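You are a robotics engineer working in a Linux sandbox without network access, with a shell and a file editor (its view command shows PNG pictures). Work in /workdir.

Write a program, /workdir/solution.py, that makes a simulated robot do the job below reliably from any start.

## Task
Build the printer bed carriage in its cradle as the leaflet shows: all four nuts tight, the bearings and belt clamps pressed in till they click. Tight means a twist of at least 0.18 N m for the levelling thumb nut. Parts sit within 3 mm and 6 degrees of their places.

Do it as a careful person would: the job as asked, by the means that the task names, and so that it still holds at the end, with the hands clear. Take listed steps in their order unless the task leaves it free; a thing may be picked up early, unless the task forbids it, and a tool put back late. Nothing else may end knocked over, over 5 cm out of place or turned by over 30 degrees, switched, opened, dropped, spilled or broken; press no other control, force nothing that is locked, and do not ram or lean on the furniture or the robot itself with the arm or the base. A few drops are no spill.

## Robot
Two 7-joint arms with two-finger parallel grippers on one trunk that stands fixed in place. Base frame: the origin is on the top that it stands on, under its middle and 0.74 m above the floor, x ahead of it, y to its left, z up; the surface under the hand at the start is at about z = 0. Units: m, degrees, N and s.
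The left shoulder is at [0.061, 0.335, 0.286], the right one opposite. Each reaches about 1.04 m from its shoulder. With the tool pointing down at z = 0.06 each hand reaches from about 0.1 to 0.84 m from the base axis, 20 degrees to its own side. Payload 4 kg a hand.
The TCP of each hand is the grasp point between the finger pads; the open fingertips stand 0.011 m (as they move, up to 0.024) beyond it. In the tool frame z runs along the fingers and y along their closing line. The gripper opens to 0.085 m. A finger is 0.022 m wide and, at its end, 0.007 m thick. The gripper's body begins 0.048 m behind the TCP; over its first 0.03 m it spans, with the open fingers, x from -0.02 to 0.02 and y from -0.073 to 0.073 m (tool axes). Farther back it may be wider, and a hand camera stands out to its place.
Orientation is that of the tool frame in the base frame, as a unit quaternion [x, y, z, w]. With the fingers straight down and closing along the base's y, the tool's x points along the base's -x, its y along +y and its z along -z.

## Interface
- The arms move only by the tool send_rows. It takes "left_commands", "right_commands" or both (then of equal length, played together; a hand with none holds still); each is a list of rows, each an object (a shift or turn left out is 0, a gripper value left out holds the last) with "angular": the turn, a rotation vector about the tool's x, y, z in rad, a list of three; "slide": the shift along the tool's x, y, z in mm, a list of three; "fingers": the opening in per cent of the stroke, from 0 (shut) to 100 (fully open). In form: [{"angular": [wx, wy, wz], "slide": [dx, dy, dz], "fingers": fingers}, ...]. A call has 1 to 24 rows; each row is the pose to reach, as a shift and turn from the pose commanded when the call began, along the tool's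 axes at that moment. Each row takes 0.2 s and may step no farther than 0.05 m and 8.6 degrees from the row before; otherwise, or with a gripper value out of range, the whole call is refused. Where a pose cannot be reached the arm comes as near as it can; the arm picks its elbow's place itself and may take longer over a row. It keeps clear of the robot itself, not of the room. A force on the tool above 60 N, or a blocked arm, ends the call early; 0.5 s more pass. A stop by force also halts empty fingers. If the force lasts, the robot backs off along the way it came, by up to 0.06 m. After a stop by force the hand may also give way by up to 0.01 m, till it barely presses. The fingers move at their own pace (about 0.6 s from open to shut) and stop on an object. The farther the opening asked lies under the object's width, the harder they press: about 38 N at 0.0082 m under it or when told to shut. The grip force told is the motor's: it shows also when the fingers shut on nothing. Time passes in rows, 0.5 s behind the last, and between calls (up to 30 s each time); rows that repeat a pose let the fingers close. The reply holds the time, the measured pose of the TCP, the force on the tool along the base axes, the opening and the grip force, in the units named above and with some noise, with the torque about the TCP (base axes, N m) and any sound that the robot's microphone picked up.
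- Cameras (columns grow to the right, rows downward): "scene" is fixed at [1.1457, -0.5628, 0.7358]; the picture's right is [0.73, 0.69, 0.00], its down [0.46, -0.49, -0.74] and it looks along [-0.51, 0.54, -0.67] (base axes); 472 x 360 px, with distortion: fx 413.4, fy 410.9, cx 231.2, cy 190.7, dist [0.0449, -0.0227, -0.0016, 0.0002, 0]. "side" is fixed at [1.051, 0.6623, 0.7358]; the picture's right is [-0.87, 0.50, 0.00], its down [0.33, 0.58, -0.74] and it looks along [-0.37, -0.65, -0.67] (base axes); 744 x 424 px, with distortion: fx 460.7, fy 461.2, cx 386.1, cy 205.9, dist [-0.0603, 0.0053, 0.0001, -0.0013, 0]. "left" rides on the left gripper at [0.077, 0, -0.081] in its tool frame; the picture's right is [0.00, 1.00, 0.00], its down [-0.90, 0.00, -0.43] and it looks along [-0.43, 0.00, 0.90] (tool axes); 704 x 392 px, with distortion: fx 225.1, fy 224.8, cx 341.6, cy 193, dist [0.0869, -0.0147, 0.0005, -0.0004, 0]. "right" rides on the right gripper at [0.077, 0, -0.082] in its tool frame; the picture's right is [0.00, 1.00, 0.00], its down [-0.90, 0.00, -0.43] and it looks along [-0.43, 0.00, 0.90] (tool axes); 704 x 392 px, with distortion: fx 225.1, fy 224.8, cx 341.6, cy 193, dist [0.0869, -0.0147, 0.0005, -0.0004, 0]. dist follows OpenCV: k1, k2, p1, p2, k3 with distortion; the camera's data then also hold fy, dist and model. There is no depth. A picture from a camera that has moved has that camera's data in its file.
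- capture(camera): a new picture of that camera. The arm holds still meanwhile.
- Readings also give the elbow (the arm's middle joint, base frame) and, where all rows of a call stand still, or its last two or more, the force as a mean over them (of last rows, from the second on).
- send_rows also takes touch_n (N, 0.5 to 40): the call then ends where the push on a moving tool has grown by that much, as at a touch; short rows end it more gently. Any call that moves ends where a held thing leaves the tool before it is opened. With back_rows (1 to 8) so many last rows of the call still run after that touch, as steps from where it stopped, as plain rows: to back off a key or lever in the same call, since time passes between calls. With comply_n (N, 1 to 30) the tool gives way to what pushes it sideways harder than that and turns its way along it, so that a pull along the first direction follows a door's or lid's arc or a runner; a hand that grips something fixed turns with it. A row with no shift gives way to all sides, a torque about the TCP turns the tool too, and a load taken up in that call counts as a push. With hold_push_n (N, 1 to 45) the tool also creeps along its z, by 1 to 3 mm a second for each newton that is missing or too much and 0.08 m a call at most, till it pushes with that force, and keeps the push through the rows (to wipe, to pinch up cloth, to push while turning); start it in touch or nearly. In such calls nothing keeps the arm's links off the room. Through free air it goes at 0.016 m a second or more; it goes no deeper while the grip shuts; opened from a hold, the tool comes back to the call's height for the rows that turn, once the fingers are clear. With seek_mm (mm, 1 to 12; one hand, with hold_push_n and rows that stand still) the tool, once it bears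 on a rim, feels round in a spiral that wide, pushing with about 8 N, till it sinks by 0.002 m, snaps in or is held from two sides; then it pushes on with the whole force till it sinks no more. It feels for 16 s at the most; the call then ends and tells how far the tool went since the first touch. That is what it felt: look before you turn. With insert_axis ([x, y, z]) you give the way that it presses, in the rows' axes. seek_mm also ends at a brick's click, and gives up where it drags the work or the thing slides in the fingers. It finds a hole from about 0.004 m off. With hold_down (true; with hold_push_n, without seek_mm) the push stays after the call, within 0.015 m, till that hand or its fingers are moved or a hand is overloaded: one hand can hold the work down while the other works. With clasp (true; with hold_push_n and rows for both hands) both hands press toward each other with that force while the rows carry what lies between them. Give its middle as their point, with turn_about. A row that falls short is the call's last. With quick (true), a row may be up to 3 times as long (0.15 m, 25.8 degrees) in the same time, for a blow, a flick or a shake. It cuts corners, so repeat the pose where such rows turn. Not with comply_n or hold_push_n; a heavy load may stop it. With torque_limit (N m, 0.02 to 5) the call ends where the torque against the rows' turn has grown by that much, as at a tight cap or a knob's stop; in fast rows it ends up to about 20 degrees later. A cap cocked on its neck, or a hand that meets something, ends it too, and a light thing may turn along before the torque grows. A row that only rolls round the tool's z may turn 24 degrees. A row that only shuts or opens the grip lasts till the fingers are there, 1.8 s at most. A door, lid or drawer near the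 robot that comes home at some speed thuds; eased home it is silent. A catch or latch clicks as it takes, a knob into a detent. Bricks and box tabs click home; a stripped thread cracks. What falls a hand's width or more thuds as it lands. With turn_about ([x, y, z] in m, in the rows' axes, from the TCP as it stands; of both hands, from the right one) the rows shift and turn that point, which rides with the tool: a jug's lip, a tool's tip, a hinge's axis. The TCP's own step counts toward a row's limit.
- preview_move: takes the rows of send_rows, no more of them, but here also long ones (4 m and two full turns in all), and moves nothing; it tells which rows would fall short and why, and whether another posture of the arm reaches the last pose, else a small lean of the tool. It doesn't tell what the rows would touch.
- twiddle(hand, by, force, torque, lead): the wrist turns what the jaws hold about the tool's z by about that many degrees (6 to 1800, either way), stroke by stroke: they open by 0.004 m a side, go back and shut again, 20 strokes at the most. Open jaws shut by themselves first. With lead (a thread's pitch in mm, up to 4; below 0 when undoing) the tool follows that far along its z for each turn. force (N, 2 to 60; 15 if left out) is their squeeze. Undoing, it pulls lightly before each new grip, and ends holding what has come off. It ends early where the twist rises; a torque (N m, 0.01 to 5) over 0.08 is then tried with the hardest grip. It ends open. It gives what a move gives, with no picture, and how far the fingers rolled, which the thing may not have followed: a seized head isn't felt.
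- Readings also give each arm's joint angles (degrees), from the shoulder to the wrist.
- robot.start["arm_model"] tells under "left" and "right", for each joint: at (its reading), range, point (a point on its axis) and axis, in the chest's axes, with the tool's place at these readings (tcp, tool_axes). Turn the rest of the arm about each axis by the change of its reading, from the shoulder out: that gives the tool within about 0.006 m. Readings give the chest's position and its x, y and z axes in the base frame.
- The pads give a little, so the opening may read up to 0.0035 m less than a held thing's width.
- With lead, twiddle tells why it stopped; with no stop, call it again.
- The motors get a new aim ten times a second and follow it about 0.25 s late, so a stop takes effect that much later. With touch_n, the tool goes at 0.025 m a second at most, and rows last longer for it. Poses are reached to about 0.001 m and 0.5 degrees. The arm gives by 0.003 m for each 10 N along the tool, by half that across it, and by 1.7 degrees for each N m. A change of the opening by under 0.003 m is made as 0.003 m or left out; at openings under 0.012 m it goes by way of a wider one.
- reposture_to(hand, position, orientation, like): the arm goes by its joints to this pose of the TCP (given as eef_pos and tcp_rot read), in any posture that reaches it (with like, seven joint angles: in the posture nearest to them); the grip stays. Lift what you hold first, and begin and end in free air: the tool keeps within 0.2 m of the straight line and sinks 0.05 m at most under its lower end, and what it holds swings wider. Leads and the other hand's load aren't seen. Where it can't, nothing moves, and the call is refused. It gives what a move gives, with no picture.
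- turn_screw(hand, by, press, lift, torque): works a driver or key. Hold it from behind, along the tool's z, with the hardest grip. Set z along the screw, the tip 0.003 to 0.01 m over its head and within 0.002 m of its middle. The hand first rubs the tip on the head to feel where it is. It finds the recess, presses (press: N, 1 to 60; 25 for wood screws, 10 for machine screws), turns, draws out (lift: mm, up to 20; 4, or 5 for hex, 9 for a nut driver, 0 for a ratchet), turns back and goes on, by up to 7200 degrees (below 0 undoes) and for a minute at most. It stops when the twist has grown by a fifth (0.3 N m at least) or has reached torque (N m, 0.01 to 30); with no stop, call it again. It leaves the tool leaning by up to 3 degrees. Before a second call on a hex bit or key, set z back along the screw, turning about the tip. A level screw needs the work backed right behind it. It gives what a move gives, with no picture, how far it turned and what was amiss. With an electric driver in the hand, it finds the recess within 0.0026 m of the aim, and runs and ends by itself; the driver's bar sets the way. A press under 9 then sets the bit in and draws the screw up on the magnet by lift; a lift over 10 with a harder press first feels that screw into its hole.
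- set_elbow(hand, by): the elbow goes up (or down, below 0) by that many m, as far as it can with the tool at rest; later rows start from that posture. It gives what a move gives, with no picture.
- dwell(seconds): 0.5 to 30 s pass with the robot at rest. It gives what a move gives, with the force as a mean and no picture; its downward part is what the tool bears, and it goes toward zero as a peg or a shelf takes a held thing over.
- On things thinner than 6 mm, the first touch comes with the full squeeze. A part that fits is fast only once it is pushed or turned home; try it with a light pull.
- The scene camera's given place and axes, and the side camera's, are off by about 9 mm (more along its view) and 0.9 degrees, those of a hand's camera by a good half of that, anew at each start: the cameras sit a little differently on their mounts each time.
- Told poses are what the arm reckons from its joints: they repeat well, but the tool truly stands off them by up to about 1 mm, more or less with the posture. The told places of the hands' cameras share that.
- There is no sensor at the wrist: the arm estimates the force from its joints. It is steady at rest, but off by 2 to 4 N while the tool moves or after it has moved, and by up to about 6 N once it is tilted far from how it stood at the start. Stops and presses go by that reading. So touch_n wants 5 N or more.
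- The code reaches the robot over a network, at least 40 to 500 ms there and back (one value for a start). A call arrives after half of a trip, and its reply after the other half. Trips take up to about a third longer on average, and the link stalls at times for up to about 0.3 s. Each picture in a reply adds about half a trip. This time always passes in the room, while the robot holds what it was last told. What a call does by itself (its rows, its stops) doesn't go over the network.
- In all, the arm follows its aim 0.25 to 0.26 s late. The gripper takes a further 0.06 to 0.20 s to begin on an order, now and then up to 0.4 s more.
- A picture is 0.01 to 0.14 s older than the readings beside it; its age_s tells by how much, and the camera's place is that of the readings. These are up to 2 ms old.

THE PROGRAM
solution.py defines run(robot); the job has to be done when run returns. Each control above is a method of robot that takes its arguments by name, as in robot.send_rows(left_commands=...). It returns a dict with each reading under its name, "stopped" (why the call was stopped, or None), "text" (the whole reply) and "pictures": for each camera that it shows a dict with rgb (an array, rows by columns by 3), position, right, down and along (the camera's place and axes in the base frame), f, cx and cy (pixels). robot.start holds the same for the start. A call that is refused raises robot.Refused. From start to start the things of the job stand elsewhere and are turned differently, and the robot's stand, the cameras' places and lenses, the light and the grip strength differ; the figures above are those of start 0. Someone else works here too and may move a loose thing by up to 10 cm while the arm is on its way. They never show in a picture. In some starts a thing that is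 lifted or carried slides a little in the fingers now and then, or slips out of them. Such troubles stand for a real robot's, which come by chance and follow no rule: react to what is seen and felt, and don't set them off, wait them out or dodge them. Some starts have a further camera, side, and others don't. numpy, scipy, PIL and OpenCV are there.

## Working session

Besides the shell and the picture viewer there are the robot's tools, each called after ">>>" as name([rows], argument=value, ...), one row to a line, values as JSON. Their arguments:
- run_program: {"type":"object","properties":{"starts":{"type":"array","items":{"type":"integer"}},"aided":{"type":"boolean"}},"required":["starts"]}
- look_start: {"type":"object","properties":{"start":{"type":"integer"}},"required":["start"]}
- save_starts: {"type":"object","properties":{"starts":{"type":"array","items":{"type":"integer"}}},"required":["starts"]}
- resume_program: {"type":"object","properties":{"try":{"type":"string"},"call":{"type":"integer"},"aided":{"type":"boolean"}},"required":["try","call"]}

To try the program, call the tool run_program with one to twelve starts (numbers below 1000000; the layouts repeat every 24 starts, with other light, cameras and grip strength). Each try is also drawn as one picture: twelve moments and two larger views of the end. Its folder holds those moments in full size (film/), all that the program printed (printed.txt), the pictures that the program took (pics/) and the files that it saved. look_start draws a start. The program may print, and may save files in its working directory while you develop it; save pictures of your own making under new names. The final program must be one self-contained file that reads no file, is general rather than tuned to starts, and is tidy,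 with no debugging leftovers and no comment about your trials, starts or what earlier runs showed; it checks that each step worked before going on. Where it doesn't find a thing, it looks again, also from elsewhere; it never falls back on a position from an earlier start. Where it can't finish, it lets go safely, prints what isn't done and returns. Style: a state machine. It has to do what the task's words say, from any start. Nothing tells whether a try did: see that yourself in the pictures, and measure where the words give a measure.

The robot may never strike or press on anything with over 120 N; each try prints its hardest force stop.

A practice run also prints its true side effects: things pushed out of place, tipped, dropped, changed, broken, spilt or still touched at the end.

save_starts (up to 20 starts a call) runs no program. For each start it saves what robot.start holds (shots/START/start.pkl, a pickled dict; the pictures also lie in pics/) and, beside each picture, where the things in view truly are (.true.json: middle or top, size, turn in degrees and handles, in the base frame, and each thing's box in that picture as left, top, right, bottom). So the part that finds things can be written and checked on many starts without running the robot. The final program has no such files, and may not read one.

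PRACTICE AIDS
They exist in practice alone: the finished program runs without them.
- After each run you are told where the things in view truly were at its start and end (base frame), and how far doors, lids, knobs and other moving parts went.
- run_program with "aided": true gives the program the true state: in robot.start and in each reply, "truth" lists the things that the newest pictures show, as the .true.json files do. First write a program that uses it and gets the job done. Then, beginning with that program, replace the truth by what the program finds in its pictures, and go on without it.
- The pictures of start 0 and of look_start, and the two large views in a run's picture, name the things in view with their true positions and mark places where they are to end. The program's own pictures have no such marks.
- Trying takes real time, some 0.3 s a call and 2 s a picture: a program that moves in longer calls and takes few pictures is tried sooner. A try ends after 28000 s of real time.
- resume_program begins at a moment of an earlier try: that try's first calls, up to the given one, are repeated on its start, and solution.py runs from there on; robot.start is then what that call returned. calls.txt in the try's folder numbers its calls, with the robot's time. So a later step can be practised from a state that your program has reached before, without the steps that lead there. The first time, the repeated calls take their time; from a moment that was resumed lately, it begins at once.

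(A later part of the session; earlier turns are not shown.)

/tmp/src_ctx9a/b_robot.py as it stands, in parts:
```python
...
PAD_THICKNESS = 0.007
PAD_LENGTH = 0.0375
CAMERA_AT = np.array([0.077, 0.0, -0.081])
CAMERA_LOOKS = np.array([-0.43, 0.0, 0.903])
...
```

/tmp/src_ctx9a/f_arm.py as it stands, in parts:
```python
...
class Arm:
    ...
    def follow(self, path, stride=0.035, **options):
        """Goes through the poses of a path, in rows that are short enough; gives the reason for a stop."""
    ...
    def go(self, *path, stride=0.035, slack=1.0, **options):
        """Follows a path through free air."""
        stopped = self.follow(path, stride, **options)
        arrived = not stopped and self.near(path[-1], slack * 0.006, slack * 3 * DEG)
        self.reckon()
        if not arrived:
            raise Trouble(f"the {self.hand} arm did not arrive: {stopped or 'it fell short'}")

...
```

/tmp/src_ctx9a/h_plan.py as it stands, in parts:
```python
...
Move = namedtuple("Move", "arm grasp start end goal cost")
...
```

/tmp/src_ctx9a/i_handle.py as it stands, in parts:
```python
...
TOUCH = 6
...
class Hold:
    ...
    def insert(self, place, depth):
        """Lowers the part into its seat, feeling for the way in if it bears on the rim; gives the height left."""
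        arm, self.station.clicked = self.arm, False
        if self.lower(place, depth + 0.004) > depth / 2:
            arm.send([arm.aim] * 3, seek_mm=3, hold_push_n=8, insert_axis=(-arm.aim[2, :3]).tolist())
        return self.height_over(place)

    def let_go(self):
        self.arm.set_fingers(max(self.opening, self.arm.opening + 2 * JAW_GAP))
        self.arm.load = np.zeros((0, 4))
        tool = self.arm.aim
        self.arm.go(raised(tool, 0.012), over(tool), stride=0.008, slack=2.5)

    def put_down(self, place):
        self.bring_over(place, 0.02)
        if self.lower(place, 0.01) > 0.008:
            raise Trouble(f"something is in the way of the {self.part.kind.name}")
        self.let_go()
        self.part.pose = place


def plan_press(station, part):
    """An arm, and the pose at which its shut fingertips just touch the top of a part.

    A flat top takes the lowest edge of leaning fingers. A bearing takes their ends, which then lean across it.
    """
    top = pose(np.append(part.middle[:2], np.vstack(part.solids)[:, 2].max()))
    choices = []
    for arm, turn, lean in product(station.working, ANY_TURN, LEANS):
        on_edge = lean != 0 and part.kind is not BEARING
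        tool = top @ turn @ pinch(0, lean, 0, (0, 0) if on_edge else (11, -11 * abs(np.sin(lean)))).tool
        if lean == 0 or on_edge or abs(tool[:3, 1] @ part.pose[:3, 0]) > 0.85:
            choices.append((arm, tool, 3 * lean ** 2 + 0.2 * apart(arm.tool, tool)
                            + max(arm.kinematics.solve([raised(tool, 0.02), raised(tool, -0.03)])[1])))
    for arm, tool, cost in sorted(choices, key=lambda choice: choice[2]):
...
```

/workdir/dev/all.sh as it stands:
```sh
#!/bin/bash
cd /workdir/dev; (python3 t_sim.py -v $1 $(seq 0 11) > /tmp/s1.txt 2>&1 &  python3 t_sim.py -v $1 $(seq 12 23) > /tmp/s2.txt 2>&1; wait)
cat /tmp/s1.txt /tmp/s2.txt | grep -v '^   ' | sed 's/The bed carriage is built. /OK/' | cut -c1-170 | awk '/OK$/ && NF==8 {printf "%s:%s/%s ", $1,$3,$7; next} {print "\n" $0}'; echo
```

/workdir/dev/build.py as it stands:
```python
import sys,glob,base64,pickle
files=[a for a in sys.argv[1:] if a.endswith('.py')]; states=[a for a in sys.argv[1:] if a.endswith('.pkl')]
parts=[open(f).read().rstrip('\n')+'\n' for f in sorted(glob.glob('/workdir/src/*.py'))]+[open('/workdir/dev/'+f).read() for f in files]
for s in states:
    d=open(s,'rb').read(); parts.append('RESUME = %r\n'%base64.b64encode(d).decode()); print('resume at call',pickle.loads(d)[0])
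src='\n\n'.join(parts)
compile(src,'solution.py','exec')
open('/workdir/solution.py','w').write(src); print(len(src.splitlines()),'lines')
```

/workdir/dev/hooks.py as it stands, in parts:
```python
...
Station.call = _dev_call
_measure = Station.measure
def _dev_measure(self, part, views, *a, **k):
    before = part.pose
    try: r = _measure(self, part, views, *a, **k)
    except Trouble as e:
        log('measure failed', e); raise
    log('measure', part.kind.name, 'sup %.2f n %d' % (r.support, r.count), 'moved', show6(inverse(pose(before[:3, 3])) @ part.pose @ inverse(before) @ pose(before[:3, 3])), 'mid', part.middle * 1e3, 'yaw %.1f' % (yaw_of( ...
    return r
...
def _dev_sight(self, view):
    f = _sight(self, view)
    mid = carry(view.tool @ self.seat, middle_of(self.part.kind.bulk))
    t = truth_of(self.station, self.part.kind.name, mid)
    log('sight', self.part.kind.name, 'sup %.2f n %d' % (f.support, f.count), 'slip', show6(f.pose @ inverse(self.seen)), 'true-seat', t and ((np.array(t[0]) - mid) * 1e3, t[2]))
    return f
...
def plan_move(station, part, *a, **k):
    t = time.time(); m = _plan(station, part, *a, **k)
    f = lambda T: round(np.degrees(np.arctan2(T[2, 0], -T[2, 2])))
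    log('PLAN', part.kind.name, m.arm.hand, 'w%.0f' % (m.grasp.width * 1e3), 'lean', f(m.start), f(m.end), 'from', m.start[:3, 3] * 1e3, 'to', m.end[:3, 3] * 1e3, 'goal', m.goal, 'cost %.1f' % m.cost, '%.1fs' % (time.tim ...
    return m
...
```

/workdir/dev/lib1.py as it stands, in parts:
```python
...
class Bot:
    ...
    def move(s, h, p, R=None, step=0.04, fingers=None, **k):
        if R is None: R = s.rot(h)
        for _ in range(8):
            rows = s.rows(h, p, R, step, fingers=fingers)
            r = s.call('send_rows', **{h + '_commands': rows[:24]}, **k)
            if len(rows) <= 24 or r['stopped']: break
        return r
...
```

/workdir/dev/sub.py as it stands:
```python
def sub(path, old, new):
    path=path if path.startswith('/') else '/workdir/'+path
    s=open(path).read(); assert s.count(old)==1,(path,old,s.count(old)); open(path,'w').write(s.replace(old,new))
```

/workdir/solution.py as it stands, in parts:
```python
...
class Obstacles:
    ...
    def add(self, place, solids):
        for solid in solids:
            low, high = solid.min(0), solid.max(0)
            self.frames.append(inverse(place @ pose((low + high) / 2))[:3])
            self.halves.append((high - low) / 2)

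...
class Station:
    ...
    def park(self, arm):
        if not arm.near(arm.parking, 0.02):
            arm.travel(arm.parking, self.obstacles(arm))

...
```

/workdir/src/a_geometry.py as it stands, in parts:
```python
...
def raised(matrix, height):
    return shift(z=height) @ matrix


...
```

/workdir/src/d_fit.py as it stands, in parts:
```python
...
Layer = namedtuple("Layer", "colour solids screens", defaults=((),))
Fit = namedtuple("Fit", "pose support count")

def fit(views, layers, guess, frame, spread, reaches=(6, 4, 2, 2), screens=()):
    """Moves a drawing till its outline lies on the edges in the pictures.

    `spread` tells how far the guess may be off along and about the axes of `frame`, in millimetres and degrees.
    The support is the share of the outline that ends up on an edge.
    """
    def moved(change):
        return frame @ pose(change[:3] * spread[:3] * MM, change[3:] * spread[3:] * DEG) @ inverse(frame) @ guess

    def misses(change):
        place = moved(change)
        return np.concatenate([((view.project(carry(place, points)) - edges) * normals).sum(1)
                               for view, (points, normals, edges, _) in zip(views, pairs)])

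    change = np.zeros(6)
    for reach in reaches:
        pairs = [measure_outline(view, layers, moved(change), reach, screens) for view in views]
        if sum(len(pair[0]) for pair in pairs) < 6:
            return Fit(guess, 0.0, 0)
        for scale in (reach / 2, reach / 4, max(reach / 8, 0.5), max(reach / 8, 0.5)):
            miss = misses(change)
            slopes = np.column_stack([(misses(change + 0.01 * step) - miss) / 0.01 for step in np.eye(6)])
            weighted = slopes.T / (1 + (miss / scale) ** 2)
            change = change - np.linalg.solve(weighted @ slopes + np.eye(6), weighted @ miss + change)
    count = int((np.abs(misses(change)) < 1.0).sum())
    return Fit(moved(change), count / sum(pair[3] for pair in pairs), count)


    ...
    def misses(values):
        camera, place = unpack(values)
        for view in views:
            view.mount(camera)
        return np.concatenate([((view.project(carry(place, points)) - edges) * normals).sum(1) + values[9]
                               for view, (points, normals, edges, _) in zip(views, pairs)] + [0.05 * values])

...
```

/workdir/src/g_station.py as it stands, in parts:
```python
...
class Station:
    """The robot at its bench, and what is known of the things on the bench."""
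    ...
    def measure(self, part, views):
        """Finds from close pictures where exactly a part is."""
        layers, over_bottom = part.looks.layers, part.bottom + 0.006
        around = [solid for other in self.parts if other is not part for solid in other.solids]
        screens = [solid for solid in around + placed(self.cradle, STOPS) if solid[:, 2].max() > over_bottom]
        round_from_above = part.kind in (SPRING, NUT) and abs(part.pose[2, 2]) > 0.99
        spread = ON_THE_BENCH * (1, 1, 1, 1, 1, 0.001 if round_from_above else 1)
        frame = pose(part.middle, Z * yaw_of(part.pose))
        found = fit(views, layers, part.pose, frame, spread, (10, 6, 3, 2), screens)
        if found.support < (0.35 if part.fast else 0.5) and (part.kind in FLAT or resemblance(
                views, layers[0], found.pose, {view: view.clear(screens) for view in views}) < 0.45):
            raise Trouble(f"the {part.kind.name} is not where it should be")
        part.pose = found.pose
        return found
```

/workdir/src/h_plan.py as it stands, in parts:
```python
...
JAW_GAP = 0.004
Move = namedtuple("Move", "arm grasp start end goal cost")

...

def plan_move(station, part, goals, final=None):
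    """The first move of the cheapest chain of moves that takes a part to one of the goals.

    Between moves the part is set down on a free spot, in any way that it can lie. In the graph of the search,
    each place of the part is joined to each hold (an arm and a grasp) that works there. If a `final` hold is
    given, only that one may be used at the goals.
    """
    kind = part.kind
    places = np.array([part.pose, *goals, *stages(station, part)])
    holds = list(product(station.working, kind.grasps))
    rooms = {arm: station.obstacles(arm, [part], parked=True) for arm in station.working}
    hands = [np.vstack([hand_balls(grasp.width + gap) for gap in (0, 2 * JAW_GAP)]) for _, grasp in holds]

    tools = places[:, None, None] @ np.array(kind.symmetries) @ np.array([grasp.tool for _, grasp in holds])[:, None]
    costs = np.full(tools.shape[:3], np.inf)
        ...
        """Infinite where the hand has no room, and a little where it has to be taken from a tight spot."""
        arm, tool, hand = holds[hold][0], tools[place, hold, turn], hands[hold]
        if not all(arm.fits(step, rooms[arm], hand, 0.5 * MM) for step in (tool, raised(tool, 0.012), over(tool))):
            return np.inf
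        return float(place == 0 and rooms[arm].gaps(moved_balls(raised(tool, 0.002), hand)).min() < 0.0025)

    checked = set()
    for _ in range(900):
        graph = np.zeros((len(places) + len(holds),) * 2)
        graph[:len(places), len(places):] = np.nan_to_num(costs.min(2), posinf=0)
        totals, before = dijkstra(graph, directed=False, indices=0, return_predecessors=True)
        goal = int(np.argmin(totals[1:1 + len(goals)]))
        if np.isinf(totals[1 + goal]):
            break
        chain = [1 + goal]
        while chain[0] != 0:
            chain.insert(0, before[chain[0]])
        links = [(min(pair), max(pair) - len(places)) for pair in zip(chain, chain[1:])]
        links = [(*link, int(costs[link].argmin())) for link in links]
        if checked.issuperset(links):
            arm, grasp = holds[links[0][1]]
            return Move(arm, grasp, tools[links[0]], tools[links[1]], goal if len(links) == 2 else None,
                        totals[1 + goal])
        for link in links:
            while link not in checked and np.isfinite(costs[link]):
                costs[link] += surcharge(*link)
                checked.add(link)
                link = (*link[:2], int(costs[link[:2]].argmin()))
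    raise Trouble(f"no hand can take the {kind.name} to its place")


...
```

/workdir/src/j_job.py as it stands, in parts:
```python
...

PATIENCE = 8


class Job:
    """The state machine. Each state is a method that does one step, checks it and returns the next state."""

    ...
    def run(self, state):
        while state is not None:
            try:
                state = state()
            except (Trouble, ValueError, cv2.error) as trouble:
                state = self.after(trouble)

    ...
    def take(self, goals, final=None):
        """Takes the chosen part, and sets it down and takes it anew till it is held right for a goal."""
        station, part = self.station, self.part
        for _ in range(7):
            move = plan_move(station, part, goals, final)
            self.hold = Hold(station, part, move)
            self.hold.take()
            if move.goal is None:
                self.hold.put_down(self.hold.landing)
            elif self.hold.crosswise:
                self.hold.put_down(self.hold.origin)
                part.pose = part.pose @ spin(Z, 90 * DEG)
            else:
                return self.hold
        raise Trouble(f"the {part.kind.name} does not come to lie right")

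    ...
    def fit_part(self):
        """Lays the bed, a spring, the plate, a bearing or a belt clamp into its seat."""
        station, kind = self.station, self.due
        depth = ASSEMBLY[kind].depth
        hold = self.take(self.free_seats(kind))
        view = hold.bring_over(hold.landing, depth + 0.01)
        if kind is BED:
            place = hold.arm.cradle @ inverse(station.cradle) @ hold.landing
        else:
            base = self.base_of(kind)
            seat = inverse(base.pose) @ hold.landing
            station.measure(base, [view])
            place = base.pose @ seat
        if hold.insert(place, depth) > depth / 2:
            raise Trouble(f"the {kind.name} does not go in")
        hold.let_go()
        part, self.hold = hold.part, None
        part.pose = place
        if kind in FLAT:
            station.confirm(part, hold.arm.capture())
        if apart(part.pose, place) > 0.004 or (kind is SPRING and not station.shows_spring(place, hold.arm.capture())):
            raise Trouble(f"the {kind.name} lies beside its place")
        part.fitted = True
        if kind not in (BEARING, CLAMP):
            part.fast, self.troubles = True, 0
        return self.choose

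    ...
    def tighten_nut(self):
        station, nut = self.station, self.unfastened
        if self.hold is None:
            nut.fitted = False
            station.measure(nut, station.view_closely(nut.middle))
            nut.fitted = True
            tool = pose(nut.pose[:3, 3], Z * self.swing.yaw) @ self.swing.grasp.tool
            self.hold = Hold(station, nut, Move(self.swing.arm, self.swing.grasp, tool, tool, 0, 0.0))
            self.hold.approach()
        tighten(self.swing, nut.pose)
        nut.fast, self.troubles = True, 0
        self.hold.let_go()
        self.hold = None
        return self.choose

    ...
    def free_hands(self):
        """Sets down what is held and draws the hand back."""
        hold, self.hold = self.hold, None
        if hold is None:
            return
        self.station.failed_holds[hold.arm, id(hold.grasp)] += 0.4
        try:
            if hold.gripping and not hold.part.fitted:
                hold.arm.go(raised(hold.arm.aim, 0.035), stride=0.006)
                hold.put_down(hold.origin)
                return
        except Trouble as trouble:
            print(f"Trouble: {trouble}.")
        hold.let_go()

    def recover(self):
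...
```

```bash
cd /workdir && grep -B9 -A7 "INSERT carriage" runs/032_start158/log.txt | grep -v "CHECKPOINT\|reposture\|\] view" | cut -c1-230; echo; grep -B6 -A5 "INSERT levelling spring 9" runs/032_start162/log.txt | grep -v "CHECKPOINT\|reposture\|\] view" | cut -c1-600; grep -h "seek_mm" runs/032_start154/log.txt | cut -c200-700
```

```text
[383 788s] sight carriage plate sup 0.82 n 495 slip (-0.2 0.1 0.3 | 0.1 0.2 -0.0) true-seat (array([-0.58,  0.51, -1.81]), 0)
[383 788s] measure heated bed sup 1.00 n 65 moved (0.2 -0.1 0.0 | 0.0 -0.0 0.1) mid [690.21 -30.46  27.  ] yaw -90.0 truth ([0.69, -0.03, 0.027], -90.0, 0)
[384 789s] send_rows left 2 {'touch_n': 12} [690.4 -27.   80.2] F [ 0.2  0.2 -0.4] T [ 0.12  0.   -0.04] w18.9 g36  
[385 790s] send_rows left 2  [689.5 -27.7  80. ] F [ 0.2 -1.1 -1. ] T [ 0.27 -0.16 -0.15] w18.9 g36  
[386 791s] send_rows left 2  [689.4 -27.9  80.7] F [-0.4  0.   0.2] T [ 0.11 -0.14  0.03] w18.9 g36  
[387 792s] send_rows left 2  [690.1 -28.1  81.1] F [-0.6 -0.4  0.8] T [ 0.24 -0.27 -0.08] w18.9 g36  
[388 793s] send_rows left 2  [690.7 -27.6  81.4] F [-0.8 -1.   0.6] T [ 0.26 -0.22  0.  ] w18.9 g36  
[389 796s] send_rows left 12 {'touch_n': 6} [690.4 -28.   70.4] F [ 0.2 -0.4  3.3] T [ 0.25  0.03 -0.11] w18.9 g36 stopped in row 11 (left hand): the force on the tool changed by as much as was asked; the commanded pose now l {'st
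[389 796s] INSERT carriage plate 4.7 off [ 0.09 -0.2 ]
[390 798s] send_rows left 1  [690.4 -28.   70.4] F [ 0.3 -0.4  2.9] T [ 0.19  0.   -0.16] w27.2 g0  
[391 800s] send_rows left 7  [690.8 -21.1 116.8] F [-1.4  0.2 -0.2] T [ 0.1  -0.35  0.04] w27.2 g0  
[393 801s] measure carriage plate sup 0.87 n 477 moved (0.3 0.0 0.0 | -0.0 -0.0 -0.0) mid [690.56 -30.45  42.  ] yaw -90.0 truth ([0.69, -0.03, 0.042], 90.0, 0)
[393 801s] STATE inspect_part thumb nut
[394 805s] send_rows left 15  [615.4 206.6  63.7] F [ 0.  -0.9  0.2] T [ 0.28 -0.18 -0.1 ] w27.2 g0  

[158 308s] send_rows right 2 {'touch_n': 12} [675.5 -63.   78.3] F [ 1.1 -0.2  0.6] T [-0.14 -0.13  0.33] w11.6 g29  
[159 309s] send_rows right 2  [675.4 -63.   79.2] F [ 0.4  0.9 -2.2] T [-0.09 -0.08  0.06] w11.6 g29  
[160 310s] send_rows right 2  [675.6 -62.9  79.6] F [ 0.1  1.3 -0.8] T [-0.21 -0.09 -0.03] w11.6 g29  
[161 311s] send_rows right 2  [675.3 -63.   79.6] F [-0.2  0.2 -1.6] T [-0.15 -0.05  0.13] w11.6 g29  
[162 312s] send_rows right 2  [675.2 -63.2  79.4] F [ 1.3 -1.4 -2.2] T [0.12 0.07 0.16] w11.6 g29  
[163 316s] send_rows right 24 {'touch_n': 6} [675.1 -63.8  53.2] F [ 0.9 -0.1 -0.9] T [0.07 0.05 0.2 ] w11.6 g28 stopped in row 19 (right hand): the force on the tool changed by as much as was asked; the commanded pose now  {'stopped in row 19 (right hand)': "the force on the tool changed by as much as was asked; the commanded pose now lies on the row's line, as far along as the tool got"}
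[163 316s] INSERT levelling spring 9.0 off [-0.1  -0.67]
[164 318s] send_rows right 1  [675.2 -63.9  53.2] F [ 2.  -0.3 -0.8] T [0.03 0.16 0.25] w20.0 g0  
[165 320s] send_rows right 7  [675.3 -63.4 101.2] F [ 2.   0.9 -3.7] T [-0.25  0.24 -0.05] w20.0 g0  
[167 320s] STATE inspect_part levelling spring
.18] w14.7 g38  {'the right tool went since the first touch': [-0.0013, -0.0007, -0.0001]}
0.15  0.12] w18.0 g38 stopped in row 3 (right hand): it sank and bears again, or is held from two sides; the commanded pose is now t {'the right tool went since the first touch': [-0.0026, -0.0012, 0.0002], 'stopped in row 3 (right hand)': 'it sank and bears again, or is held from two sides; the commanded pose is now the measured one'}
 -0.08] w18.0 g38 stopped in row 3 (right hand): it sank and bears again, or is held from two sides; the commanded pose is now t {'the right tool went since the first touch': [-0.0018, -0.001, 0.0002], 'stopped in row 3 (right hand)': 'it sank and bears again, or is held from two sides; the commanded pose is now the measured one'}
```

```bash
cd /workdir && python3 - <<'E'
import sys; sys.path.insert(0,'dev')
from sub import sub
sub('src/i_handle.py','''        self.let_go()
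        self.part.pose = place

''','''        self.let_go()
        self.part.pose = place

    def give_up(self):
        """Takes the part back to where it was; failing that, lowers it till it bears before letting go."""
        arm = self.arm
        if self.gripping and not self.part.fitted:
            with suppress(Trouble):
                arm.go(raised(arm.aim, 0.035), stride=0.006, slack=2.5)
                self.put_down(self.origin)
                return
            if self.gripping:
                self.part.pose = arm.tool @ self.seat
                arm.follow([raised(arm.aim, -self.part.bottom)], stride=0.004, touch_n=TOUCH)
        self.let_go()

''')
sub('src/j_job.py','''        if hold is None:
            return
        self.station.failed_holds[hold.arm, id(hold.grasp)] += 0.4
        try:
            if hold.gripping and not hold.part.fitted:
                hold.arm.go(raised(hold.arm.aim, 0.035), stride=0.006)
                hold.put_down(hold.origin)
                return
        except Trouble as trouble:
            print(f"Trouble: {trouble}.")
        hold.let_go()
''','''        if hold is not None:
            self.station.failed_holds[hold.arm, id(hold.grasp)] += 0.4
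            hold.give_up()
''')
E
sed -n '/def free_hands/,$p' src/j_job.py
```

```text
    def free_hands(self):
        """Sets down what is held and draws the hand back."""
        hold, self.hold = self.hold, None
        if hold is not None:
            self.station.failed_holds[hold.arm, id(hold.grasp)] += 0.4
            hold.give_up()

    def recover(self):
        self.free_hands()
        return self.check_studs if self.due is SPRING else self.survey

    def finish(self):
        self.troubles = PATIENCE
        try:
            self.free_hands()
            for arm in self.station.working:
                self.station.park(arm)
        except Trouble as trouble:
            print(f"Trouble: {trouble}.")
        for kind in ASSEMBLY:
            done = sum(part.fast for part in self.station.of_kind(kind))
            if done < kind.count:
                print(f"Not done: {kind.name}, {done} of {kind.count} fitted.")
        if self.due is None:
            print("The bed carriage is built.")


def run(robot):
    job = Job(robot)
    job.run(job.locate)
```

```bash
cd /workdir && python3 - <<'E'
import sys; sys.path.insert(0,'dev')
from sub import sub
sub('src/j_job.py','''PATIENCE = 8
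''','''PATIENCE = 8

# A picture that shows nothing of what is sought can make a fit fail; that is a trouble like any other.
FAULTS = (Trouble, ValueError, IndexError, cv2.error)
''')
sub('src/j_job.py','''            except (Trouble, ValueError, cv2.error) as trouble:''','''            except FAULTS as trouble:''')
sub('src/j_job.py','''        self.troubles = PATIENCE
        try:
            self.free_hands()
            for arm in self.station.working:
                self.station.park(arm)
        except Trouble as trouble:
            print(f"Trouble: {trouble}.")
''','''        """Clears the hands away and tells what is left undone."""
        for step in (self.free_hands, *(partial(self.station.park, arm) for arm in self.station.working)):
            try:
                step()
            except FAULTS as trouble:
                print(f"Trouble: {trouble}.")
''')
sub('src/j_job.py','''        if hold.insert(place, depth) > depth / 2:
''','''        if hold.insert(place, depth) > depth / 2 and not station.clicked:
''')
E
python3 dev/build.py; cat > dev/lint.py <<'E'
import ast,re,collections
src=open('/workdir/solution.py').read(); tree=ast.parse(src)
uses=collections.Counter()
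for n in ast.walk(tree):
    if isinstance(n,ast.Name) and isinstance(n.ctx,ast.Load): uses[n.id]+=1
    if isinstance(n,ast.Attribute) and isinstance(n.ctx,ast.Load): uses[n.attr]+=1
defs=set()
for n in ast.walk(tree):
    if isinstance(n,(ast.FunctionDef,ast.ClassDef)): defs.add(n.name)
    if isinstance(n,ast.Name) and isinstance(n.ctx,ast.Store): defs.add(n.id)
    if isinstance(n,ast.Attribute) and isinstance(n.ctx,ast.Store): defs.add(n.attr)
    if isinstance(n,ast.arg): defs.add(n.arg)
    if isinstance(n,ast.alias): defs.add((n.asname or n.name).split('.')[0])
for m in re.finditer(r'namedtuple\("\w+", "([^"]+)"',src): defs|=set(m.group(1).split())
print('unused',sorted(d for d in defs if not uses[d] and not d.startswith('__')))
for f in ast.walk(tree):
    if isinstance(f,ast.FunctionDef):
        loads={n.id for n in ast.walk(f) if isinstance(n,ast.Name) and isinstance(n.ctx,ast.Load)}
        for n in ast.walk(f):
            name=n.id if isinstance(n,ast.Name) and isinstance(n.ctx,ast.Store) else n.arg if isinstance(n,ast.arg) else None
            if name and name not in loads and name not in('_','self'): print('local unused',f.name,name)
        if f.end_lineno-f.lineno>32: print('long',f.name,f.end_lineno-f.lineno)
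for i,l in enumerate(src.split('\n')):
    if len(l)>120 or l!=l.rstrip(): print('line',i+1,len(l))
print('blank3',[src[:m.start()].count('\n') for m in re.finditer(r'\n\n\n\n',src)])
E
python3 dev/lint.py; grep -n "\.count\b\|\.cost\b" solution.py
```

```text
1960 lines
unused ['PAD_LENGTH', '_']
long plan_move 53
blank3 []
1313:            missing = kind.count - len(self.of_kind(kind))
1441:            costs[:, index][above] = 0.7 + grasp.cost + station.failed_holds[arm, id(grasp)] + np.maximum(*strains)
1489:            choices.append((strains[sweep].max() + 3 * grasp.cost + 5 / steps, arm, grasp, tools[sweep]))
1750:            if sum(part.fast for part in self.station.of_kind(kind)) < kind.count:
1952:            if done < kind.count:
1953:                print(f"Not done: {kind.name}, {done} of {kind.count} fitted.")
```

```bash
cd /workdir && cp -r src /tmp/src_ctx10a && grep -n "\.goal\|\.cost\|\.count" dev/t_sim.py dev/hooks.py dev/x_drop*.py dev/t_reg.py | cut -c1-220 && python3 - <<'E'
import sys; sys.path.insert(0,'dev')
from sub import sub
sub('src/b_robot.py','PAD_LENGTH = 0.0375\n','')
sub('src/d_fit.py','"pose support count"','"pose support"')
sub('src/d_fit.py','return Fit(guess, 0.0, 0)','return Fit(guess, 0.0)')
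sub('src/d_fit.py','''    count = int((np.abs(misses(change)) < 1.0).sum())
    return Fit(moved(change), count / sum(pair[3] for pair in pairs), count)''','''    return Fit(moved(change), (np.abs(misses(change)) < 1.0).sum() / sum(pair[3] for pair in pairs))''')
sub('src/g_station.py','''        part.pose = found.pose
        return found''','''        part.pose = found.pose''')
sub('src/h_plan.py','"arm grasp start end goal cost"','"arm grasp start end last"')
sub('src/h_plan.py','''def plan_move(station, part, goals, final=None):
    """The first move of the cheapest chain of moves that takes a part to one of the goals.

    Between moves the part is set down on a free spot, in any way that it can lie. In the graph of the search,
    each place of the part is joined to each hold (an arm and a grasp) that works there. If a `final` hold is
    given, only that one may be used at the goals.
    """''','''def cheapest_chain(costs, goal_count):
    """The links (place, hold, turn) on the cheapest way from the first place to one of the goals that follow it.

    In the graph of the search, each place of the part is joined to each hold that works there.
    """
    place_count, hold_count, _ = costs.shape
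    graph = np.zeros((place_count + hold_count,) * 2)
    graph[:place_count, place_count:] = np.nan_to_num(costs.min(2), posinf=0)
    totals, before = dijkstra(graph, directed=False, indices=0, return_predecessors=True)
    chain = [1 + int(np.argmin(totals[1:1 + goal_count]))]
    if np.isinf(totals[chain[0]]):
        return []
    while chain[0] != 0:
        chain.insert(0, before[chain[0]])
    links = [(min(pair), max(pair) - place_count) for pair in zip(chain, chain[1:])]
    return [(*link, int(costs[link].argmin())) for link in links]


def plan_move(station, part, goals, final=None):
    """The first move of the cheapest chain of moves that takes a part to one of the goals.

    Between moves the part is set down on a free spot, in any way that it can lie. A hold is an arm and a grasp;
    if a `final` hold is given, only that one may be used at the goals.
    """''')
sub('src/h_plan.py','''        graph = np.zeros((len(places) + len(holds),) * 2)
        graph[:len(places), len(places):] = np.nan_to_num(costs.min(2), posinf=0)
        totals, before = dijkstra(graph, directed=False, indices=0, return_predecessors=True)
        goal = int(np.argmin(totals[1:1 + len(goals)]))
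        if np.isinf(totals[1 + goal]):
            break
        chain = [1 + goal]
        while chain[0] != 0:
            chain.insert(0, before[chain[0]])
        links = [(min(pair), max(pair) - len(places)) for pair in zip(chain, chain[1:])]
        links = [(*link, int(costs[link].argmin())) for link in links]
        if checked.issuperset(links):
            arm, grasp = holds[links[0][1]]
            return Move(arm, grasp, tools[links[0]], tools[links[1]], goal if len(links) == 2 else None,
                        totals[1 + goal])
''','''        links = cheapest_chain(costs, len(goals))
        if not links:
            break
        if checked.issuperset(links):
            return Move(*holds[links[0][1]], tools[links[0]], tools[links[1]], last=len(links) == 2)
''')
sub('src/j_job.py','if move.goal is None:','if not move.last:')
sub('src/j_job.py','tool, tool, 0, 0.0))','tool, tool, last=True))')
sub('dev/hooks.py',''' 'goal', m.goal, 'cost %.1f' % m.cost,''',''' 'last', m.last,''')
sub('dev/hooks.py',''' 'sup %.2f n %d' % (f.support, f.count),''',''' 'sup %.2f' % f.support,''')
sub('dev/hooks.py','''    try: r = _measure(self, part, views, *a, **k)''','''    try: _measure(self, part, views, *a, **k); r = LASTFIT[0]''')
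sub('dev/hooks.py',''' 'sup %.2f n %d' % (r.support, r.count),''',''' 'sup %.2f' % r.support,''')
sub('dev/hooks.py','''_measure = Station.measure
''','''_measure = Station.measure; _fit = fit; LASTFIT = [None]
def fit(*a, **k):
    LASTFIT[0] = _fit(*a, **k); return LASTFIT[0]
''')
E
cat dev/t_sim.py | head -70
```

```text
dev/hooks.py:54:    log('measure', part.kind.name, 'sup %.2f n %d' % (r.support, r.count), 'moved', show6(inverse(pose(before[:3, 3])) @ part.pose @ inverse(before) @ pose(before[:3, 3])), 'mid', part.middle * 1e3, 'yaw 
dev/hooks.py:91:    log('sight', self.part.kind.name, 'sup %.2f n %d' % (f.support, f.count), 'slip', show6(f.pose @ inverse(self.seen)), 'true-seat', t and ((np.array(t[0]) - mid) * 1e3, t[2]))
dev/hooks.py:98:    log('PLAN', part.kind.name, m.arm.hand, 'w%.0f' % (m.grasp.width * 1e3), 'lean', f(m.start), f(m.end), 'from', m.start[:3, 3] * 1e3, 'to', m.end[:3, 3] * 1e3, 'goal', m.goal, 'cost %.1f' % m.cost, '%.
"""kinematic dry run of the whole job: planning and routing only"""
from t_plan import *
import copy, contextlib, io, traceback
class Fake:
    class Refused(Exception): pass
    def __init__(s,start): s.start=start; s.st=None; s.time=0; s.held=None
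    def put(s,arm,T,width=None):
        j,strain=arm.kinematics.solve(T); h=arm.hand
        r={f'{h}_eef_pos':T[:3,3],f'{h}_tcp_rot':Rotation.from_matrix(T[:3,:3]).as_quat(),'stopped':None,'heard':None}
        if np.isfinite(strain[0]): r[f'{h}_joint angles']=np.degrees(j[0])
        return r
    def send_rows(s,left_commands=None,right_commands=None,**k):
        arm=s.st.arms[0 if left_commands else 1]; rows=left_commands or right_commands; assert 1<=len(rows)<=24
        prev=np.eye(4)
        for r in rows:
            T=pose(np.array(r['slide'])*MM,r['angular']); d=inverse(prev)@T; prev=T
            assert norm(d[:3,3])<=0.05 and norm(turn_of(d))<=8.6*DEG,('step',d)
        s.time+=0.2*len(rows)+1
        T=arm.aim@T
        press=JOB.unfastened is not None and JOB.hold is None and arm.opening<0.001 and T[2,3]<arm.aim[2,3] and (moved_balls(T,hand_balls(0.0))[:24,2]).min()<0.052
        r=s.put(arm,T); f=rows[-1].get('fingers')
        if press: r['heard']='snap'
        if f is not None:
            w=f/100*STROKE; hold=JOB.hold
            if w==0 and hold is not None: r[f'{arm.hand}_width']=hold.grasp.width-0.0005; r[f'{arm.hand}_grasp_force']=38; r[f'{arm.hand}_torque']=[0,0,.3]
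            else: r[f'{arm.hand}_width']=w; r[f'{arm.hand}_grasp_force']=0; r[f'{arm.hand}_torque']=[0,0,0]
        return r
    def reposture_to(s,hand,position,orientation,like):
        s.time+=4; return s.put(s.st.arms[hand=='right'],pose(position,Rotation.from_quat(orientation).as_rotvec()))
    def dwell(s,seconds): s.time+=seconds; return {'stopped':None}
class V:
    def __init__(s,tool): s.tool=tool
Arm.capture=lambda self: V(self.tool)
Station.measure=lambda self,part,views: None
def _inspect(self,part):
    self.view_closely(part.middle)
    if SLANT: self.view_closely(part.middle,30*DEG)
    if part.kind is BEARING: part.pose=self.resting(part.pose)
Station.inspect=_inspect
_ins=Hold.insert
def _insert(self,place,depth):
    h=_ins(self,place,depth); return 0.0 if self.part.kind is NUT else h
Hold.insert=_insert
Hold.sight=lambda self,view: Fit(self.seen,1.0,10)
def _cal(self,arm):
    assert len(self.view_cradle(arm))>=3; self.view_bench(arm,OVERVIEW,0.33); arm.cradle=self.cradle; return []
Station.calibrate=_cal
def _stock(self,views):
    if not self.parts: self.parts=TRUE_PARTS
Station.take_stock=_stock
def find_leaflet(views,bench): return TRUE_LEAFLET
import load
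load.find_leaflet=find_leaflet
_pp=load.plan_press
def pp(station,part):
    arm,T=_pp(station,part); OUT.append('press %s lean %.0f'%(arm.hand[0],np.degrees(np.arccos(-T[2,2])))); return arm,T
load.plan_press=pp
_pm=load.plan_move
def pm(station,part,*a):
    m=_pm(station,part,*a); OUT.append(part.kind.name.split()[-1][:2]+':'+describe(m)); return m
load.plan_move=pm
def jitter(st,rng):
    """the co-worker moves some loose things"""
    for p in st.parts:
        if p.kind is REST or rng.random()>0.3: continue
        for _ in range(50):
            a=rng.uniform(0,6.28); d=rng.uniform(0.03,0.1); T=shift(d*np.cos(a),d*np.sin(a))@p.pose@inverse(p.kind.rests[0])@spin(Z,rng.uniform(-.5,.5))@p.kind.rests[0]
            if p.kind is BEARING: T[2,3]=0.0075
            room=st.obstacles(None,[p],parked=True); B=moved_balls(T,balls_of(p.kind.bulk)); c=carry(inverse(st.bench),B[:,:3])
            if room.gaps(B).min()>0.02 and c[:,0].max()<0.16 and abs(c[:,1]).max()<0.6: p.pose=T; break
```

```bash
cd /workdir && sed -i 's/Fit(self.seen,1.0,10)/Fit(self.seen,1.0)/; s/^Station.measure=lambda self,part,views: None/Station.measure=lambda self,part,views: None\nStation.shows_spring=lambda self,seat,*views: bool(views)/' dev/t_sim.py && grep -n "goal\|cost" dev/t_plan.py | cut -c1-200
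```

```text
18:    return '%s%s w%d %s>%s %.1f'%(a.hand[0],'*' if m.goal is None else '',m.grasp.width*1e3,f(m.start),f(m.end),m.cost)
19:def do(st,part,goals,arms,o):
21:        try: m=plan_move(st,part,goals,arms)
22:        except Trouble as e: o.append('FAIL'); part.pose=goals[0]; return 0
24:        if m.goal is not None: part.fitted=True; return m.goal
36:    o.append('SPR'); goals=[B@shift(x*MM,y*MM,BED_TOP*MM) for x,y in STUDS]
37:    for p in st.of_kind(SPRING): goals.pop(do(st,p,goals,st.working,o))
39:    o.append('NUT'); goals=[B@shift(x*MM,y*MM,STUD_TOP*MM) for x,y in STUDS]
40:    for g in sorted(goals,key=lambda g:g[1,3]):
43:    o.append('BEA'); goals=[P@shift(0,y*MM,14.5*MM) for y in(44,-44)]
44:    for p in st.of_kind(BEARING): goals.pop(do(st,p,goals,st.working,o))
45:    o.append('CLA'); goals=[P@shift(x*MM,0,4*MM) for x in(23,-23)]
46:    for p in st.of_kind(CLAMP): goals.pop(do(st,p,goals,st.working,o))
```

```bash
cd /workdir && sed -i "18s/.*/    return '%s%s w%d %s>%s'%(a.hand[0],'' if m.last else '*',m.grasp.width*1e3,f(m.start),f(m.end))/" dev/t_plan.py && timeout 550 dev/all.sh 2>&1 | tail -5 | cut -c1-600; python3 dev/build.py; python3 dev/lint.py
```

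```text
0:21/20 1:22/19 2:23/21 3:23/21 4:21/20 5:22/20 6:23/21 7:26/19 8:21/25 9:23/25 10:22/24 11:22/25 12:23/23 13:22/20 14:21/19 15:22/20 16:23/21 17:20/19 18:21/21 19:22/21 20:22/25 21:23/26 22:22/25 23:23/26 
1964 lines
unused ['_']
long plan_move 42
blank3 []
```

```bash
cd /workdir && python3 dev/build.py hooks.py x_job.py
```

```text
2132 lines
```

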